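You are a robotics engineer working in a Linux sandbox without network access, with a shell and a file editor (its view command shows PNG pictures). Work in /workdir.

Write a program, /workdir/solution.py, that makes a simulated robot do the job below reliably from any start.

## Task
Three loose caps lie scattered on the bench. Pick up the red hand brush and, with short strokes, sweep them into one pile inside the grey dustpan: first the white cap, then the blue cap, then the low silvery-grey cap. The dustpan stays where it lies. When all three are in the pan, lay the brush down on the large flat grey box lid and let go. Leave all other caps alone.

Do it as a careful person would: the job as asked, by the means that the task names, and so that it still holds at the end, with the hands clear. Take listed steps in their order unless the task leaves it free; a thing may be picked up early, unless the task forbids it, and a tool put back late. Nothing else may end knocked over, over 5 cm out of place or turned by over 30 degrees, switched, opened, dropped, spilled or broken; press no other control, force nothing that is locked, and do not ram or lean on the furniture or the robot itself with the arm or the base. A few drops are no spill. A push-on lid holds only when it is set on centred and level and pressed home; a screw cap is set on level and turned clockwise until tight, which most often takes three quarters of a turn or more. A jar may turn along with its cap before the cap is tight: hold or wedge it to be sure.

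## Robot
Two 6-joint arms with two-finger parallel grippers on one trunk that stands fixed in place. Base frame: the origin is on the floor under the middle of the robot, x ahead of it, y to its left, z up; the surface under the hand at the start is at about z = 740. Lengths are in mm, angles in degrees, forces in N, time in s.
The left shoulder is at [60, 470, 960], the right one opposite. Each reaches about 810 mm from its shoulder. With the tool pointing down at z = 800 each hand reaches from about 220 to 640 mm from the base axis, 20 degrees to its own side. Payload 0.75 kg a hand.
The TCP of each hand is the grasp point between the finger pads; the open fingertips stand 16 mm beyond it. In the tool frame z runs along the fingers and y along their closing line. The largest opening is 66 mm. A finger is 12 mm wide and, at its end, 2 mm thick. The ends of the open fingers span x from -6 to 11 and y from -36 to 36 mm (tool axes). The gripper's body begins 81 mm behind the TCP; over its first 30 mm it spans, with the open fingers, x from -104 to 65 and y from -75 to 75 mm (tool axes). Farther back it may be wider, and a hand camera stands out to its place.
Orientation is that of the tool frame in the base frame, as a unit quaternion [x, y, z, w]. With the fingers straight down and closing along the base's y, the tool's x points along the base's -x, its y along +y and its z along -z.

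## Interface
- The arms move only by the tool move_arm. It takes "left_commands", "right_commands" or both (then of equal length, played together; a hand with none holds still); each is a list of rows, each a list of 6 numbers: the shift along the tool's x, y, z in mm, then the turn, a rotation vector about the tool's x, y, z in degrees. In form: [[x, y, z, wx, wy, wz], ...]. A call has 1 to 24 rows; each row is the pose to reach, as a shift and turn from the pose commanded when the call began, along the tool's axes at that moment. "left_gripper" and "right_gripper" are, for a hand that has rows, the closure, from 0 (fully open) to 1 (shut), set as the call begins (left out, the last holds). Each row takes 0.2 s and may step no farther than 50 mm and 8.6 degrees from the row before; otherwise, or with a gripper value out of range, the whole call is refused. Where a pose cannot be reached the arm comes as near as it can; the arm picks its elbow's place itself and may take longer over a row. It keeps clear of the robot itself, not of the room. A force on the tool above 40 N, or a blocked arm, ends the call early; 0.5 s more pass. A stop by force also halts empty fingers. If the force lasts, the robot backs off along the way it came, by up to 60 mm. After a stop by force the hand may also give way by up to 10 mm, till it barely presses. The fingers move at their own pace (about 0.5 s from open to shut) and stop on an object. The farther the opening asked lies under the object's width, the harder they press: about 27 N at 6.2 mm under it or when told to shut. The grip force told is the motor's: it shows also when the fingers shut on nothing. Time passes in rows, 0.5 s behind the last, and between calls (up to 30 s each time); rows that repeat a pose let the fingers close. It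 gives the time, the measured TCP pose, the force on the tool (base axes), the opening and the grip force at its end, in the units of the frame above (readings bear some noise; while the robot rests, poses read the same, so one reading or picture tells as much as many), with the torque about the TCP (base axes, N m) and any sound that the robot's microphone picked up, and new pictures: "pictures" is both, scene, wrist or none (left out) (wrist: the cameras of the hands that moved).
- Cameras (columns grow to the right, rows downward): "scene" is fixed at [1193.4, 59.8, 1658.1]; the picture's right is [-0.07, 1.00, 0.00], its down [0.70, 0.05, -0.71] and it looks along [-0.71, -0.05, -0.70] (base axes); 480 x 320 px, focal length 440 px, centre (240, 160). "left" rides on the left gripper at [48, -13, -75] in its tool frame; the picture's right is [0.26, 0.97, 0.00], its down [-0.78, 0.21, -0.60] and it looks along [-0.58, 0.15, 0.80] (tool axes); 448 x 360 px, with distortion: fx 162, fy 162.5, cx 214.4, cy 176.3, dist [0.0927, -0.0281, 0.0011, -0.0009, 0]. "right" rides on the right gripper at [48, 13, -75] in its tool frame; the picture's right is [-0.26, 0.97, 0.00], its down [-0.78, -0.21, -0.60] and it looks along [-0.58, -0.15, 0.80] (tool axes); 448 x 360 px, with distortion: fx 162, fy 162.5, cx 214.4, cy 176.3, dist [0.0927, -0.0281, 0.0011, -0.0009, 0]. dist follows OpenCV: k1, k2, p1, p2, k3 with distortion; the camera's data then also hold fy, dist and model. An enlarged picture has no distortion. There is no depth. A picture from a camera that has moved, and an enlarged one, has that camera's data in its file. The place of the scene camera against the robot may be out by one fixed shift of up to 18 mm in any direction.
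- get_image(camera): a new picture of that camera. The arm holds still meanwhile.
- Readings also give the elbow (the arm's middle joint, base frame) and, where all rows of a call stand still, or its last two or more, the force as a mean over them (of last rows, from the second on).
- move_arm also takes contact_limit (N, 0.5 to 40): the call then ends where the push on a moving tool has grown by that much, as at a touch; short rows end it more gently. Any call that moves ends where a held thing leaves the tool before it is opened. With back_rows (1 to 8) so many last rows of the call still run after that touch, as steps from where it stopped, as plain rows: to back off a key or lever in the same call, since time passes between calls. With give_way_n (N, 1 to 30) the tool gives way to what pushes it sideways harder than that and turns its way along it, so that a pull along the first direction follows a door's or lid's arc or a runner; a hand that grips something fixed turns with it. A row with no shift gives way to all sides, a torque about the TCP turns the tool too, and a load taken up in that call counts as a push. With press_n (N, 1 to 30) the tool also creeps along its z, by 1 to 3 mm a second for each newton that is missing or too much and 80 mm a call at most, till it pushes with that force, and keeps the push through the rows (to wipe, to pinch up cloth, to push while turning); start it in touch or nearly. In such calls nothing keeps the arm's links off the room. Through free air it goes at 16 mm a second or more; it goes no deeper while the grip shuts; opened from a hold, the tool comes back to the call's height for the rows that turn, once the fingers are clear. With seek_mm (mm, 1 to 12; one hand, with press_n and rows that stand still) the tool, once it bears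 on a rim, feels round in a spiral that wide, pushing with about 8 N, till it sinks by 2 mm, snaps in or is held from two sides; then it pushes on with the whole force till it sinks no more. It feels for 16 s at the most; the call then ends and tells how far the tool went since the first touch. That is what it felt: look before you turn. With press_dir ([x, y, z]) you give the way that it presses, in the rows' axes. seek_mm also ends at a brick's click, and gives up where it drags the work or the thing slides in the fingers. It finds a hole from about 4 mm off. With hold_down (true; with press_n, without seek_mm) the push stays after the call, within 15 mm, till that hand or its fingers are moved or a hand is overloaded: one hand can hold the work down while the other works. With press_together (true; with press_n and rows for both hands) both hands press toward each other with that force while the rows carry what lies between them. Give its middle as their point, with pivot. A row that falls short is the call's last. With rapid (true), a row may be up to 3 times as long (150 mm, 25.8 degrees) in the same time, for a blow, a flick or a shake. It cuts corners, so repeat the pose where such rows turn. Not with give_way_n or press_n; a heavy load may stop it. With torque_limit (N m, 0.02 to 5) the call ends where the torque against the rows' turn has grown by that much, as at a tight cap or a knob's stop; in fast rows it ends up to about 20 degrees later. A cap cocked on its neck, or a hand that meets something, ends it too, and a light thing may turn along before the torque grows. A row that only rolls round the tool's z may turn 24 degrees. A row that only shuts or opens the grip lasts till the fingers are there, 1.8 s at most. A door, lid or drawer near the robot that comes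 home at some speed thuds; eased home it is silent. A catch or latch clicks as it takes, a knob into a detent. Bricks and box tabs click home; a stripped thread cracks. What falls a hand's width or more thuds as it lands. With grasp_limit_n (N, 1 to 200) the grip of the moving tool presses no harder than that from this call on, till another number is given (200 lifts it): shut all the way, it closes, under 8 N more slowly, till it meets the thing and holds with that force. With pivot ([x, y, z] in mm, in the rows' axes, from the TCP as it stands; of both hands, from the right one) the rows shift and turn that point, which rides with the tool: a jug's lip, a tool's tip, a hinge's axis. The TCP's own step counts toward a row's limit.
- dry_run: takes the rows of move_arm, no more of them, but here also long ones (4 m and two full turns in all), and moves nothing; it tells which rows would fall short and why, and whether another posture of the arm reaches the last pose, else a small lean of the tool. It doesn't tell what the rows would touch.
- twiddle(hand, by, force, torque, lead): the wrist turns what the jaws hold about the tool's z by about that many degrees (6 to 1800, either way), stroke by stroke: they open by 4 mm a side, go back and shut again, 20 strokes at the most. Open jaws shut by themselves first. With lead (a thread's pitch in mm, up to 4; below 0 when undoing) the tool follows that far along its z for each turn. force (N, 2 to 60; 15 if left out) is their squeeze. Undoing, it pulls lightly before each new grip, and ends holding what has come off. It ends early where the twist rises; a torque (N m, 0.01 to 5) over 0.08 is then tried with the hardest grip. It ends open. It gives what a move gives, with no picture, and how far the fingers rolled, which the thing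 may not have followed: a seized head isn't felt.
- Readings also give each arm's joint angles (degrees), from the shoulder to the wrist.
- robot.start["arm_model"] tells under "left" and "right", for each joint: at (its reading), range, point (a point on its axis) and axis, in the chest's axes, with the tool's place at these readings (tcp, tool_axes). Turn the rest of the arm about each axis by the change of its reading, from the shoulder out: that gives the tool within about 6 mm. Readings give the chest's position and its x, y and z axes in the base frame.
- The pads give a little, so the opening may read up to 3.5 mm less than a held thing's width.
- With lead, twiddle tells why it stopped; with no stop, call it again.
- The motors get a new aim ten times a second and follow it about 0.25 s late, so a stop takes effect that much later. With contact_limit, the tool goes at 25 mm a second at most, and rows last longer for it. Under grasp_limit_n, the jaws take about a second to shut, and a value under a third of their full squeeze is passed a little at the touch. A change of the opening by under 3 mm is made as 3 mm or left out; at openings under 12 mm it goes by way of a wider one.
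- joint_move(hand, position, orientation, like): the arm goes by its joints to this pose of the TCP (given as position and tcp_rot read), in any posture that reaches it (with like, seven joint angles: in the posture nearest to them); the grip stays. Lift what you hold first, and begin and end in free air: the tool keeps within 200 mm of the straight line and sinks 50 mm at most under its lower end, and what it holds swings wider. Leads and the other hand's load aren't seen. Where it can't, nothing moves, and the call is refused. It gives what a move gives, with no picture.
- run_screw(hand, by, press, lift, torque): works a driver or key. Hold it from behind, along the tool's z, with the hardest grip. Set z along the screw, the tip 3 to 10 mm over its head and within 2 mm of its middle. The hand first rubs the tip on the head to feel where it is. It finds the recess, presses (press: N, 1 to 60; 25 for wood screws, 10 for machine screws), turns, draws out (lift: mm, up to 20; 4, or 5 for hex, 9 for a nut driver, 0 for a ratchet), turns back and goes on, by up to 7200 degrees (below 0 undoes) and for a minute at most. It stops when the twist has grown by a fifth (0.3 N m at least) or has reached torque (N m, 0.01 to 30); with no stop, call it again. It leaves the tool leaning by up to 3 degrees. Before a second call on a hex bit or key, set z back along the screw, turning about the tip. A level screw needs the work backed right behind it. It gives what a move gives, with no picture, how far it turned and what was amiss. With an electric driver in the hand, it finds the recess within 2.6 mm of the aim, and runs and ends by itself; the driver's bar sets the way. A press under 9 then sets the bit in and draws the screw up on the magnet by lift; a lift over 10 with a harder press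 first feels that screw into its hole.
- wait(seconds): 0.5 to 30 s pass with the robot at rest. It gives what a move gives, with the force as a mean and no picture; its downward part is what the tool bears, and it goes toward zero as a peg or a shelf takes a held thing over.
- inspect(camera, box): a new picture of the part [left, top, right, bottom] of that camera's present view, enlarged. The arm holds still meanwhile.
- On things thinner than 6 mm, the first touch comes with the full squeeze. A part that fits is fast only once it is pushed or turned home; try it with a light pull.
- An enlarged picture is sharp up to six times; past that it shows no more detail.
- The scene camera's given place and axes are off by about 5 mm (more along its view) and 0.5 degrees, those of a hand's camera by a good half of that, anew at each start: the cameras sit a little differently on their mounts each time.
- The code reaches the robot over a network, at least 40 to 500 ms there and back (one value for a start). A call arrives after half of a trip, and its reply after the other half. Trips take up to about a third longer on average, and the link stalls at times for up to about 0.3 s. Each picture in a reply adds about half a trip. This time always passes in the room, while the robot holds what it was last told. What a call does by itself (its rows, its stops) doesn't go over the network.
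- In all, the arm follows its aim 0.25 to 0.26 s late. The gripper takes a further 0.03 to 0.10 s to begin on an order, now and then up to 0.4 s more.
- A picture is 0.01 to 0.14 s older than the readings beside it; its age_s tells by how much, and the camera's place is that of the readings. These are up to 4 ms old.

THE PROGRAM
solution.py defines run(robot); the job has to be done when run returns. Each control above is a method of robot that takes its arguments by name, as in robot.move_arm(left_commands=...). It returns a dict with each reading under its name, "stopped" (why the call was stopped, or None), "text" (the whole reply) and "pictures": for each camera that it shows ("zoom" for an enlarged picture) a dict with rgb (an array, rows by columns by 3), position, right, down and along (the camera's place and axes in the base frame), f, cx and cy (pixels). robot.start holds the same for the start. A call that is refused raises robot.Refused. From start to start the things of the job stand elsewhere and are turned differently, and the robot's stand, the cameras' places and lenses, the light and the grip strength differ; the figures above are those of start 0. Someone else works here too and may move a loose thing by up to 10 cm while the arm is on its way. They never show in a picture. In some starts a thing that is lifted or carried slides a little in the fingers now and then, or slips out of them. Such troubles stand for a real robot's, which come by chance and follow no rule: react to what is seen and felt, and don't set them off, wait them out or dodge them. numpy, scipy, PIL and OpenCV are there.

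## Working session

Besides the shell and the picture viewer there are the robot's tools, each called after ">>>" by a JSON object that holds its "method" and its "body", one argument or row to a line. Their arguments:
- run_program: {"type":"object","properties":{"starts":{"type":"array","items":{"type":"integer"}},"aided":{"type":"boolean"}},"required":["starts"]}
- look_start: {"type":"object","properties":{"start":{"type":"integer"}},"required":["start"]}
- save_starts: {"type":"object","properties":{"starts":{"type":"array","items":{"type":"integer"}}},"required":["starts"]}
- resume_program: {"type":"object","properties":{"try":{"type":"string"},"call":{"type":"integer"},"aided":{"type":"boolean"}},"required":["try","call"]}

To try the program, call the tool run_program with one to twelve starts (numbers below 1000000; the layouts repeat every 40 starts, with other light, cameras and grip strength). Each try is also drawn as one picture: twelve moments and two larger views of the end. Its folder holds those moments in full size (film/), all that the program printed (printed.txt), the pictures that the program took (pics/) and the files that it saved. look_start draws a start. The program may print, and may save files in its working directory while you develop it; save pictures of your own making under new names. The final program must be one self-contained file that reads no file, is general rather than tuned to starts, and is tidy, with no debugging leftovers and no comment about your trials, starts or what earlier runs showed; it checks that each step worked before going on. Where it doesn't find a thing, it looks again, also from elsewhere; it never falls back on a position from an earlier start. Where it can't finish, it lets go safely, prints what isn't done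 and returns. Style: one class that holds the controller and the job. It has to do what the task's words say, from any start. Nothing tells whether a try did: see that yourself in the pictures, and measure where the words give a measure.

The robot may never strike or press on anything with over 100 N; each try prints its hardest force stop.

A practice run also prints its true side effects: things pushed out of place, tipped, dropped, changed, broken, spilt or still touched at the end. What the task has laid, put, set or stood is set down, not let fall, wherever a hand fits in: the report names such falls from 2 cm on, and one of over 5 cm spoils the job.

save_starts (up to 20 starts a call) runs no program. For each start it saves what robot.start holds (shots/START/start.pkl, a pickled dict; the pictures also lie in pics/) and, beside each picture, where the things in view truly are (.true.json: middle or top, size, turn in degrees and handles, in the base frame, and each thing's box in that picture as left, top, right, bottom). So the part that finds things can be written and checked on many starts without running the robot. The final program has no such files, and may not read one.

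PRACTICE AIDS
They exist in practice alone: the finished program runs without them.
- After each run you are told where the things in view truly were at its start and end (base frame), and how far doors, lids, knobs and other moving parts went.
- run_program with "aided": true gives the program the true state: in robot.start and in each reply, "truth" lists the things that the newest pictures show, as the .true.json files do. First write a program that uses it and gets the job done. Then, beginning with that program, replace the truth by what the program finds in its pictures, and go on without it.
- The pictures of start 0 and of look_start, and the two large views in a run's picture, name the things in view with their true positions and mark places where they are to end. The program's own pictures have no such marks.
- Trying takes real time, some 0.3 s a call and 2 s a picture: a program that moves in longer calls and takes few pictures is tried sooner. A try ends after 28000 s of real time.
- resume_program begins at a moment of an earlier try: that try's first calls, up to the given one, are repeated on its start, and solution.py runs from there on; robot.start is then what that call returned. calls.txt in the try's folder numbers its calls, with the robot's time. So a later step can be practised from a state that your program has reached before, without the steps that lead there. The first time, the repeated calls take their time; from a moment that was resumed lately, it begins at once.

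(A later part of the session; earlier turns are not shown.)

```bash
cd /workdir; cat build.sh; cat src/a_head.py src/b_move.py
```

```text
#!/bin/bash
cd /workdir/src; cat a_head.py b_move.py c_see.py d_look.py e_plan.py f_job.py > ../dev/main.py
if [ -n "$1" ]; then cat ../dev/main.py "../dev/$1.py" > ../solution.py; else cp ../dev/main.py ../solution.py; fi
python3 -m py_compile ../solution.py; wc -l ../dev/main.py
"""Sweep three caps into a dustpan with a hand brush, then lay the brush on the box lid.

The hand cameras keep a map of the bench in a Kalman filter, which also learns by how much the
joints differ from their readings. The left hand sweeps: after every stroke it looks at the cap
and plans the rest of the way anew. The right hand fetches the brush and lays it on the lid.

Lengths are in mm, angles in radians, poses are 4 x 4 matrices in the base frame. The brush's
frame has its origin on the bristle tips under its middle and x toward its head. The pan's frame
has its origin in the middle of the lip's edge and x into the pan.
"""
from itertools import permutations, product
from types import SimpleNamespace as Record

import cv2
import numpy as np
from scipy.spatial.transform import Rotation

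DEG = np.pi / 180
ALL_ROUND = np.arange(0, 360, 4) * DEG

# The arms.
SIDE = {"left": 1.0, "right": -1.0}
UPPER_ARM, UPPER_BEND, FOREARM, HAND = np.hypot(59.55, 300), np.arctan2(59.55, 300), 300.0, 199.7
REACH, EASY_REACH, LEAST_RADIUS = 596.0, 520.0, 215.0  # of the wrist, from the shoulder
JOINT_LOW = np.array([-170, -100, 8, -100, 12, -162]) * DEG
JOINT_HIGH = np.array([170, 66, 170, 100, 122, 162]) * DEG
FRICTION = np.array([0.17, 0.58, 0.5, 0.2, 0.22, 0.24]) * DEG  # dead band of each joint
FRICTION_BY_LOAD = np.array([0, 0.075, 0, 0.05, 0.1, 0]) * DEG  # its growth for each N m
SAG = np.array([0, 0.165, 0.09, 0.6, 0.4, 0]) * DEG  # give that the readings show, for each N m
FLEX = np.array([0, -0.03, 0.05, 0.1, 0.7, 0]) * DEG  # give that they don't show
STALL_LOAD, MOST_LOAD = 12.35, 11.9  # N m: under which a shoulder can't rise, and the most it is given
PLATFORM_X, PLATFORM_TOP = 175.0, 833.0  # front and top of the robot's own platform

# The things.
BENCH, BENCH_DEPTH = 740.0, 715.0
CAPS = {"white": 26.0, "blue": 26.0, "grey": 17.0}  # heights, in the order of sweeping
CAP_RADIUS = 29.0
PAN_DEPTH, PAN_HALF, PAN_LIP, PAN_LENGTH = 219.0, 122.5, 46.0, 343.0
LID_HALF, LID_HEIGHT = np.array([159.0, 119.0]), 18.0
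HANDLE_HEIGHT, HANDLE_RADIUS, TUFT_TIP = 63.0, 11.0, 136.0
BRUSH_WEIGHT, BRUSH_MIDDLE = 2.8, (30, 0, 50)  # N, and where it acts
# The ways in which the brush can rest (on its bristles, either side, its back): height, pitch, roll.
RESTS = [(0, 0, 0), (18, 0, 90 * DEG), (18, 0, -90 * DEG), (69, 3.4 * DEG, np.pi)]

# The work.
TRANSIT = 848.0  # the lowest point of a travelling hand or brush stays above this
GRIP_ALONG, GRIP_HEIGHT, GRIP_TILT = -42.0, 61.0, 40 * DEG  # the handle's end then rests under the camera
SINK = 4 * DEG  # the brush's tip is commanded this much too low; it floats on the bench
MOST_SLIDE = 5.5  # once the brush has slid this far in the fingers, it is set down and taken anew
RUN_UP, LONGEST = 20.0, 120.0  # of a stroke
LIP_GAP, FLICK_FROM, FLICK_TO = 15.0, -50.0, 16.0  # measured from where the cap meets the lip
OVER_LIP = -22.0  # a cap whose middle is deeper than this has mounted the lip
# Ways to hold the brush to a cap: side of the cap, place along the brush, pitch, roll.
HOLDS = np.array([(side, along, pitch * DEG, roll * DEG) for side in (1, -1) for roll in (0, 14, -14, 28, -28)
                  for along, pitch in ((25, 3), (60, 3), (92, 3), (116, 3), (116, 14), (120, 25))])
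CELL, LEVELS = 2.5, np.array([0, 18, 26, 34, 42, 50, 58, 66])  # of the map of free room
CORNER, CELLS = np.array([-200.0, -1000.0]), (600, 840)

# The filter's state: six numbers for each entry.
SLOT = {name: slice(6 * i, 6 * i + 6) for i, name in enumerate(
    ["left", "right", "left camera", "right camera", "wobble", "bench", "pan", "lid", "brush", *CAPS])}
JOINT_SPREAD = np.array([1.0, 0.45, 0.45, 2.3, 1.4, 2.0]) * DEG
MOUNT_SPREAD = np.array([2.2, 2.2, 3.5, 0.25 * DEG, 0.25 * DEG, 0.25 * DEG])
WOBBLE_SPREAD = np.array([0.15, 0.08, 0.08, 0.25, 0.2, 0.1]) * DEG


def rot_x(a):
    c, s = np.cos(a), np.sin(a)
    return np.array([[1, 0, 0], [0, c, -s], [0, s, c]])


def rot_y(a):
    c, s = np.cos(a), np.sin(a)
    return np.array([[c, 0, s], [0, 1, 0], [-s, 0, c]])


def rot_z(a):
    c, s = np.cos(a), np.sin(a)
    return np.array([[c, -s, 0], [s, c, 0], [0, 0, 1]])


def frame(position, axes=np.eye(3)):
    pose = np.eye(4)
    pose[:3, :3], pose[:3, 3] = axes, position
    return pose


def place(state):
    """The pose for x, y, z, yaw, pitch, roll."""
    return frame(state[:3], rot_z(state[3]) @ rot_y(state[4]) @ rot_x(state[5]))


def tool(position, heading, tilt, roll=0.0):
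    """A tool pose with the fingers pointing down, and forward along the heading by tilt."""
    return frame(position, rot_z(heading) @ rot_x(roll) @ rot_y(np.pi - tilt))


def shifted(pose, by):
    return frame(pose[:3, 3] + by, pose[:3, :3])


def raised(pose, by):
    return shifted(pose, [0, 0, by])


def tipped(pose, angle):
    return pose @ frame([0, 0, 0], rot_y(angle))


def apply(pose, points):
    return np.asarray(points, float) @ pose[:3, :3].T + pose[:3, 3]


def local(pose, points):
    return (np.asarray(points, float) - pose[:3, 3]) @ pose[:3, :3]


def way(angle):
    return np.array([np.cos(angle), np.sin(angle), 0.0])


def wrap(angle):
    return (angle + np.pi) % (2 * np.pi) - np.pi


def norm(vectors):
    return np.linalg.norm(vectors, axis=-1)


def turn_between(a, b):
    return Rotation.from_matrix(a[:3, :3].T @ b[:3, :3]).as_rotvec()


def grid(low, high, step, z):
    x, y = np.meshgrid(np.arange(low[0], high[0], step), np.arange(low[1], high[1], step), indexing="ij")
    return np.stack([x, y, np.full_like(x, z)], -1).astype(float)


def shoulder(hand):
    return np.array([60, 470 * SIDE[hand], 960])


def wrist(hand, pose):
    """The place of the wrist as seen from the shoulder."""
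    return pose[:3, 3] - HAND * pose[:3, 2] - shoulder(hand)


def links(hand, q):
    """The axes of turret, forearm, wrist and tool, and the places of elbow and wrist."""
    mirror = -SIDE[hand]
    turret = rot_z(mirror * q[0])
    fore = turret @ rot_y(q[1] + q[2])
    rolled = fore @ rot_z(mirror * q[3])
    elbow = turret @ rot_y(q[1] + UPPER_BEND)[:, 2] * UPPER_ARM
    return turret, fore, rolled, rolled @ rot_y(q[4]) @ rot_z(mirror * q[5]), elbow, elbow + FOREARM * fore[:, 2]


def forward(hand, q):
    *_, axes, _, centre = links(hand, q)
    return frame(shoulder(hand) + centre + HAND * axes[:, 2], axes)


def inverse(hand, pose):
    """The joint angles for a pose; beyond reach, those of the stretched arm."""
    mirror, w = -SIDE[hand], wrist(hand, pose)
    azimuth = np.arctan2(w[1], w[0])
    cosine = np.clip((w @ w - UPPER_ARM ** 2 - FOREARM ** 2) / (2 * UPPER_ARM * FOREARM), -1, 1)
    bend = np.arccos(cosine)
    lean = np.arctan2(norm(w[:2]), w[2]) - np.arctan2(FOREARM * np.sin(bend), UPPER_ARM + FOREARM * cosine)
    rest = (rot_z(azimuth) @ rot_y(lean + bend)).T @ pose[:3, :3]
    return np.array([mirror * azimuth, lean - UPPER_BEND, bend + UPPER_BEND,
                     mirror * np.arctan2(rest[1, 2], rest[0, 2]), np.arccos(np.clip(rest[2, 2], -1, 1)),
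                     mirror * np.arctan2(rest[2, 1], -rest[2, 0])])


def gravity(hand, q):
    """The torque of the arm's weight about each joint, in N m."""
    turret, fore, rolled, axes, elbow, centre = links(hand, q)
    masses = np.array([0.8, 0.8, 0.9])
    places = np.array([0.6 * elbow, elbow + 150 * fore[:, 2], centre + axes @ [-15, 0, 85]])
    joints = [(turret[:, 2], 0, 0), (turret[:, 1], 0, 0), (turret[:, 1], elbow, 1),
              (-SIDE[hand] * fore[:, 2], elbow, 2), (rolled[:, 1], centre, 2), (-SIDE[hand] * axes[:, 2], centre, 2)]
    levers = [(axis, masses[first:] @ (places[first:] - pivot)) for axis, pivot, first in joints]
    return 9.81e-3 * np.array([axis[1] * lever[0] - axis[0] * lever[1] for axis, lever in levers])


def shoulder_load(hand, pose, grip, x=0.0, y=0.0):
    """The torque, in N m, with which the shoulder bears arm and brush when the pose is shifted by x and y."""
    wx, wy, wz = wrist(hand, pose).tolist()
    radius = np.maximum(np.hypot(x + wx, y + wy), 1)
    elbow = UPPER_ARM * np.cos(np.arccos(np.minimum(np.hypot(radius, wz) / 605.8, 1)) + np.arctan2(wz, radius))
    weight, moment = 12.75, 8.83 * pose[:3, :3] @ [-15, 0, 85]
    if grip is not None:
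        weight, moment = weight + BRUSH_WEIGHT, moment + BRUSH_WEIGHT * pose[:3, :3] @ (local(grip, BRUSH_MIDDLE) + [0, 0, HAND])
    return (8.63 * elbow + weight * radius + (float(moment[0]) * (x + wx) + float(moment[1]) * (y + wy)) / radius) / 1000


def platform_gap(point):
    """How far a point 55 mm behind the fingers is from where the robot's platform stops the hand."""
    return point[0] - PLATFORM_X - np.sqrt(np.maximum(0, 68 ** 2 - np.maximum(0, point[2] - PLATFORM_TOP) ** 2))


def reachable(hand, pose, grip=None):
    """Whether the hand can go to a pose and back, with the brush if a grip is given."""
    w, q = wrist(hand, pose), inverse(hand, pose)
    return bool(norm(w) <= REACH and norm(w[:2]) >= LEAST_RADIUS and (q > JOINT_LOW).all() and (q < JOINT_HIGH).all()
                and platform_gap(pose[:3, 3] - 55 * pose[:3, 2]) > 0 and shoulder_load(hand, pose, grip) < MOST_LOAD)


def with_wrist(hand, pose, reach, z):
    """The pose, shifted so that the wrist is this far from the shoulder and this high above it."""
    w = wrist(hand, pose)
    return shifted(pose, [*(w[:2] * (np.sqrt(reach ** 2 - z ** 2) / norm(w[:2]) - 1)), z - w[2]])


def lifted(hand, pose, by):
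    """The pose, raised; by a stretched arm on an arc about the shoulder, the elbow opening a little."""
    w = wrist(hand, pose)
    if norm(w) < EASY_REACH:
        return raised(pose, by)
    return with_wrist(hand, pose, min(norm(w) + by / 30, REACH + 5), w[2] + by)


def draw_in(hand, start, goal):
    """Poses by which a stretched arm first raises its shoulder and only then bends its elbow.

    If it did both at once, the joints' friction would read as a force great enough to stop it.
    """
    last, path = inverse(hand, goal), [start]
    while inverse(hand, path[-1])[1] > last[1] - 0.5 * DEG and len(path) < 13:
        path.append(lifted(hand, start, 32 * len(path)))
    corner = inverse(hand, path[-1])
    count = int(np.ceil(norm(path[-1][:3, 3] - goal[:3, 3]) / 38))
    return path[1:] + [forward(hand, q) for q in np.linspace(corner, last, count + 1)[1:]]


def straight(start, end, mm, degrees, least=1):
    """Poses along the straight line, without its start, in steps of at most mm and degrees."""
    shift, turn = end[:3, 3] - start[:3, 3], turn_between(start, end)
    count = int(np.ceil(max(1, least, norm(shift) / mm, norm(turn) / DEG / degrees)))
    return [frame(start[:3, 3] + t * shift, start[:3, :3] @ Rotation.from_rotvec(t * turn).as_matrix())
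            for t in np.arange(1, count + 1) / count]


def swing(hand, start, end):
    """Poses along an arc round the shoulder, on which the hand never turns through its stop."""
    def split(pose):
        w = wrist(hand, pose)
        azimuth, heading = np.arctan2(w[1], w[0]), np.arctan2(-pose[0, 1], pose[1, 1])
        return np.array([norm(w[:2]), azimuth, w[2], wrap(heading - azimuth)]), rot_z(-heading) @ pose[:3, :3]

    def at(t):
        radius, azimuth, z, heading = a + t * (b - a)
        axes = rot_z(azimuth + heading) @ lean_a @ Rotation.from_rotvec(t * turn).as_matrix()
        return frame(shoulder(hand) + radius * way(azimuth) + [0, 0, z] + HAND * axes[:, 2], axes)

    (a, lean_a), (b, lean_b) = split(start), split(end)
    turn = turn_between(lean_a, lean_b)
    coarse = [at(t) for t in np.linspace(0, 1, 7)]
    pace = max(max(norm(q[:3, 3] - p[:3, 3]) / 42, norm(turn_between(p, q)) / DEG / 7.3)
               for p, q in zip(coarse, coarse[1:]))
    count = max(1, int(np.ceil(6 * pace)))
    return [at(t) for t in np.arange(1, count + 1) / count]


def handle_grip():
    """The tool's pose in the brush's frame when the left hand holds the handle."""
    return tool([GRIP_ALONG, 0, GRIP_HEIGHT], 0, GRIP_TILT)


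def eased(hand, grip):
    """The grip as the fingers shut or open: the left hand tips forward, to keep its camera off the handle."""
    return tipped(grip, 7 * DEG * (hand == "left"))


def body_points(grip, opening):
    """Upright discs (x, y, lowest z, radius), in the brush's frame, that cover the brush and the hand."""
    brush = [(x, 0, z, r) for x in (-8, 20, 48, 75, 100, 124) for z, r in ((0, 16), (50, 19))]
    brush += [(x, 0, 52, 12) for x in (-45, -75, -105, -132)]
    hand = [(0, opening / 2 + 8, 16, 8), (58, 25, -72, 14), (30, 72, -81, 10)]
    return np.array(brush + [(*apply(grip, (x, side * y, z)), r) for x, y, z, r in hand for side in (1, -1)])


def brush_at_cap(direction, hold, height):
    """The brush's pose as it pushes a cap of this height that lies on the bench at x = y = 0."""
    side, along, pitch, roll = hold
    heading = direction - side * np.pi / 2
    behind = CAP_RADIUS + 12 + height * np.tan(max(0, -roll))
    tip = (TUFT_TIP - along) * way(heading) - behind * way(direction) + [0, 0, BENCH + 12 * abs(np.sin(roll))]
    return frame(tip, rot_z(heading) @ rot_x(side * roll) @ rot_y(pitch)) @ frame([-TUFT_TIP, 0, 0])


def cell_offsets(vectors):
    return np.rint(vectors[..., :2] / CELL).astype(int) @ [CELLS[1], 1]


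def cells_at(points):
    return cell_offsets(np.clip(points[..., :2] - CORNER, 0, CELL * (np.array(CELLS) - 1)))


def level_at(z):
    """The index of the map of free room that holds for a point at this height, with a margin."""
    return np.maximum(np.searchsorted(LEVELS, z - BENCH - 5, "right") - 1, 0)


def crowding(room):
    """The price of passing something this close."""
    return np.where(room < 2, np.inf, 2.5 * (np.maximum(0, 26 - room) / 18) ** 2)


def free_mask(hand, holding, shape, middle):
    """The part of a hand camera's picture that its own fingers and the brush don't hide."""
    if holding:
        corners = [(-240, -5), (5, -5), (-42, 95), (-42, 122), (-240, 130)]
    else:
        corners = [(-240, -5), (240, -5), (240, 212), (55, 143), (40, 160), (55, 260), (-85, 260), (-45, 140),
                   (-45, 113), (-240, 113)]
    polygon = np.array([(middle + SIDE[hand] * column, row) for column, row in corners], np.int32)
    mask = cv2.fillPoly(np.zeros(shape, np.uint8), [polygon], 1)
    mask[:2], mask[:, :2], mask[:, -2:] = 0, 0, 0
    return mask


def project(lens, camera, points):
    """The pixels of points; far outside the picture for those behind or beside the camera."""
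    seen = local(camera, points)
    x, y = np.moveaxis(seen[..., :2] / np.maximum(seen[..., 2:], 1e-3), -1, 0)
    k1, k2, p1, p2, k3 = lens.dist
    r2 = np.minimum(x * x + y * y, 3.2)
    gain = 1 + r2 * (k1 + r2 * (k2 + r2 * k3))
    x, y = np.clip(x, -3, 3), np.clip(y, -3, 3)
    bent = [x * gain + 2 * p1 * x * y + p2 * (r2 + 2 * x * x), y * gain + p1 * (r2 + 2 * y * y) + 2 * p2 * x * y]
    return np.stack(bent, -1) * lens.focal + lens.centre


def sample(image, pixels):
    """The picture's values at an array of pixels, rows by columns by 2."""
    return cv2.remap(image, pixels.astype(np.float32), None, cv2.INTER_LINEAR, borderMode=cv2.BORDER_REPLICATE)


def grazed(vertices, direction, eye):
    """The two vertices on the outline of a convex prism, each with its outward direction."""
    side = np.cross(direction, vertices.mean(0) - eye)
    side /= norm(side)
    bearing = ((vertices - eye) @ side) / ((vertices - eye) @ np.cross(side, direction))
    return (vertices[bearing.argmax()], side), (vertices[bearing.argmin()], -side)


def brush_edges(eye):
    angles = np.arange(0, 360, 20) * DEG
    round_ = HANDLE_RADIUS * np.column_stack([0 * angles, np.cos(angles), np.sin(angles)]) + [0, 0, HANDLE_HEIGHT]
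    block = np.array(list(product([0], [-17.5, 17.5], [52, 64])))
    axis, edges, bare = np.array([1.0, 0, 0]), [], eye[2] > 52 - 0.8 * abs(eye[1])
    for section, first, last, count in ((round_, -125, -40, 10), (block, -15, 100, 12)):
        edges += [(p + first * axis, p + last * axis, out, count) for p, out in grazed(section, axis, eye)
                  if eye[2] > 20 or section is round_ or (p[1] * eye[1] > 1500 and out[2] > 0)]
    butt = np.array([(-142, 0, HANDLE_HEIGHT), *(round_ - 132 * axis)])
    for end, sign in ((butt, -1), (block * [1, 0.7, 1] + 141 * axis, 1))[:1 + bare]:
        across = np.cross(axis, end.mean(0) - eye)
        across /= norm(across)
        p, out = max(grazed(end, across, eye), key=lambda found: sign * found[1][0])
        p = p - across * ((p - end.mean(0)) @ across)
        edges.append((p - 3 * across, p + 3 * across, out, 5))
    return edges


def pan_edges(eye):
    edges = [((0, -116, 0.5), (0, 116, 0.5), (1, 0, 0), 24), ((PAN_LIP, -108, 5), (PAN_LIP, 108, 5), (-1, 0, 0), 22)]
    if eye[0] < 170:
        edges.append(((216, -100, 3), (216, 100, 3), (1, 0, 0), 10))
    if eye[0] > 270:
        edges.append(((219, -112, 0), (219, 112, 0), (-1, 0, 0), 10))
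    for side in (1, -1):
        edges.append(((4, 121 * side, 2), (30, 121 * side, 4), (0, -side, 0), 6))
        if eye[1] * side < 60:
            edges.append(((70, 120 * side, 3), (190, 120 * side, 3), (0, side, 0), 6))
        if eye[1] * side > 180:
            edges.append(((70, 122 * side, 0), (210, 122 * side, 0), (0, -side, 0), 6))
    return edges


def lid_edges(_eye):
    edges = []
    for axis, side in product((0, 1), (1, -1)):
        out, along = side * np.eye(3)[axis], np.eye(3)[1 - axis] * (LID_HALF[1 - axis] - 20)
        middle = out * (LID_HALF[axis] - 1) + [0, 0, LID_HEIGHT - 1]
        edges.append((middle - along, middle + along, out, 14))
    return edges


def bench_edges(_eye):
    return [((15, 0, 0), (650, 0, 0), (0, 1, 0), 36), ((0, -15, 0), (0, -1000, 0), (-1, 0, 0), 44)]


# For an eye at a place in the thing's frame: its edges as start, end, way to the darker (for the
# brush: less red) side and number of samples. The bench's origin is its near left corner.
EDGES = {"brush": brush_edges, "pan": pan_edges, "lid": lid_edges, "bench": bench_edges}


def edge_samples(name, eye):
    """Points on a thing's edges, with the edge's direction and the way to its darker side at each."""
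    edges = EDGES[name](eye)
    counts = [edge[3] for edge in edges]
    along = np.array([np.subtract(end, start) for start, end, _, _ in edges], float)
    return (np.concatenate([np.linspace(start, end, count) for start, end, _, count in edges]),
            np.repeat(along / norm(along)[:, None], counts, 0), np.repeat([edge[2] for edge in edges], counts, 0))


def ring_response(image, free, step):
    """How well the edges of a plan view agree with a cap's circle round each place, up to 1."""
    image = cv2.GaussianBlur(image, (0, 0), 0.6)
    gx, gy = np.gradient(image, axis=0), np.gradient(image, axis=1)
    xx, yy, xy = (gx * gx).mean(-1), (gy * gy).mean(-1), (gx * gy).mean(-1)
    weight = free / (xx + yy + 0.012 ** 2)
    offsets = grid((-36, -36), (37, 37), step, 0)
    ring = np.exp(-0.5 * ((norm(offsets) - CAP_RADIUS + 0.5) / 2) ** 2)
    ring, twice = ring / ring.sum(), 2 * np.arctan2(offsets[..., 1], offsets[..., 0])
    return sum(cv2.filter2D((part * weight).astype(np.float32), -1, ring * wave, borderType=cv2.BORDER_CONSTANT)
               for part, wave in ((xx - yy, np.cos(twice)), (2 * xy, np.sin(twice))))


def peaks(score, least, apart, most):
    """The indices of the best local maxima above least."""
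    found = np.argwhere((score >= cv2.dilate(score, np.ones((2 * apart + 1,) * 2))) & (score > least))
    return sorted(map(tuple, found), key=lambda index: -score[index])[:most]


class Sweeper:
    """The controller and the job. InterruptedError ends a step that went wrong, RuntimeError the job."""

    def __init__(self, robot):
        self.robot, self.reply = robot, robot.start
        self.state = np.zeros(6 * len(SLOT))
        self.cov = np.zeros((len(self.state),) * 2)
        self.found, self.lens = set(), {}
        self.sent, self.bias = {}, {}  # the pose last commanded, and what each joint has fallen short of it
        for hand in SIDE:
            self.reset(hand, 0, JOINT_SPREAD)
            self.reset(hand + " camera", 0, MOUNT_SPREAD)
            self.rebase(hand)
        self.reset("wobble", 0, WOBBLE_SPREAD)
        self.holder, self.grip = None, None  # the hand with the brush, and its pose in the brush's frame
        self.tip_rows, self.slide = [], 0.0  # where the pictures showed the brush's tip, and how far it slid since
        self.pan_age, self.route = 0, None
        self.swept, self.laid = [], False

    # ---------------------------------------------------------------- moving

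    def reading(self, hand):
        return frame(self.reply[hand + "_position"], Rotation.from_quat(self.reply[hand + "_tcp_rot"]).as_matrix())

    def opening(self, hand):
        return self.reply[hand + "_gripper_width"]

    def pose(self, hand):
        """Where the tool truly is."""
        q = inverse(hand, self.reading(hand))
        return forward(hand, q + self.state[SLOT[hand]] + FLEX * gravity(hand, q))

    def rebase(self, hand):
        """At the start and after a stop, the command is the pose that holds the arm where it is."""
        q = inverse(hand, self.reading(hand))
        self.sent[hand], self.bias[hand] = forward(hand, q - 0.75 * SAG * gravity(hand, q)), np.zeros(6)

    def play(self, paths, pictures=False, **options):
        """Command these poses, one to a row."""
        count = max(map(len, paths.values()))
        paths = {hand: path + path[-1:] * (count - len(path)) for hand, path in paths.items()}
        for first in range(0, count, 24):
            call = dict(options)
            for hand, path in paths.items():
                start, part = self.sent[hand], path[first:first + 24]
                call[hand + "_commands"] = [[*local(start, pose[:3, 3]).tolist(),
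                                             *(turn_between(start, pose) / DEG).tolist()] for pose in part]
            if pictures and first + 24 >= count:
                call["pictures"] = "wrist"
            self.reply = self.robot.move_arm(**call)
            stopped = self.reply["stopped"]
            for hand, path in paths.items():
                self.sent[hand] = path[first:first + 24][-1]
                if stopped:
                    self.rebase(hand)
            if self.holder and self.opening(self.holder) < 8:
                self.note_fall()
                raise InterruptedError("the brush left the hand")
            if stopped:
                raise InterruptedError(stopped)

    def move(self, paths, touching=False, **options):
        """Take the tools through these true poses, leading each joint by its sag and friction."""
        mm, degrees = (149, 25) if options.get("rapid") else (49, 8.5)
        rows, ends = {}, {}
        for hand, path in paths.items():
            q, bias = inverse(hand, self.reading(hand)), self.bias[hand]
            load = gravity(hand, q)
            band = FRICTION + FRICTION_BY_LOAD * abs(load)
            pull = np.clip((inverse(hand, self.sent[hand]) + SAG * load + bias - q) / band, -1, 1)
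            rows[hand] = [self.sent[hand]]
            for pose in path:
                aim = np.clip(inverse(hand, pose), JOINT_LOW - 2 * DEG, JOINT_HIGH + 2 * DEG)
                load = gravity(hand, aim)
                aim -= self.state[SLOT[hand]] + FLEX * load
                pull = np.clip(pull + (aim - q) / (0.08 * DEG), -1, 1)
                if len(rows[hand]) == 1:
                    tensed = forward(hand, q - SAG * gravity(hand, q) - bias + 0.9 * pull * band)
                    rows[hand] += straight(rows[hand][-1], tensed, mm, degrees)
                led = aim - SAG * load - bias + pull * (FRICTION + FRICTION_BY_LOAD * abs(load))
                spare = STALL_LOAD - shoulder_load(hand, pose, self.grip if self.holder == hand else None)
                slowed = 1 if options.get("rapid") else (q[1] - aim[1]) / DEG / max(0.8, 2.6 * spare)
                rows[hand] += straight(rows[hand][-1], forward(hand, led), mm, degrees, slowed)
                q = aim
            ends[hand] = q, abs(pull) > 0.99
        self.play({hand: poses[1:] for hand, poses in rows.items()}, **options)
        for hand, (aim, sliding) in ends.items():
            miss = inverse(hand, self.reading(hand)) - aim
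            if not touching and abs(miss).max() < 2.5 * DEG:
                self.bias[hand] = np.clip(self.bias[hand] + 0.5 * sliding * np.clip(miss, -0.01, 0.01), -0.02, 0.02)

    def set_grip(self, hand, opening):
        self.play({hand: [self.sent[hand]] * 3}, **{hand + "_gripper": float(1 - opening / 66)})

    def aloft(self, hand, pose):
        """The pose, raised so far that hand and brush pass over everything on the bench."""
        points = np.array([(0, 36, 16), (0, -36, 16), (65, 0, -70), (30, 75, -81), (30, -75, -81)], float)
        if self.holder == hand:
            points = np.vstack([points, local(self.grip, body_points(self.grip, 0)[:, :3])])
        return lifted(hand, pose, max(0, TRANSIT - apply(pose, points)[:, 2].min()))

    def descent(self, hand, pose):
        """Poses from high over a pose down to it, the last steps short."""
        top = self.aloft(hand, pose)[2, 3] - pose[2, 3]
        return [lifted(hand, pose, z) for z in (130, 100, 70, 44, 24, 10) if z < top] + [pose]

    def flight(self, hand, target):
        """Poses that lead straight up, and then over to high above the target."""
        start, end = self.pose(hand), self.aloft(hand, target)
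        top = self.aloft(hand, start)
        rise, near, far = top[2, 3] - start[2, 3], wrist(hand, end), wrist(hand, top)
        if norm(wrist(hand, start)) > EASY_REACH and norm(near) < norm(far) + 3:
            top = with_wrist(hand, top, max(norm(near) - 3, EASY_REACH), max(near[2], far[2]))
            lift = draw_in(hand, start, top)
        elif rise > 15:
            lift = [lifted(hand, start, by) for by in np.linspace(0, rise, int(rise / 36) + 2)[1:]] + [top]
        else:
            lift = []
        return lift + [self.aloft(hand, pose) for pose in swing(hand, top, end)]

    def fly(self, hand, target, **options):
        """Fly to high above the target, once the other hand is out of the way."""
        self.rest("left" if hand == "right" else "right")
        self.move({hand: self.flight(hand, target)}, **options)

    def rest(self, hand):
        target = tool([330, 540 * SIDE[hand], 1100], 20 * DEG * SIDE[hand], 0)
        if norm(self.pose(hand)[:3, 3] - target[:3, 3]) > 60:
            self.move({hand: self.flight(hand, target)})
```

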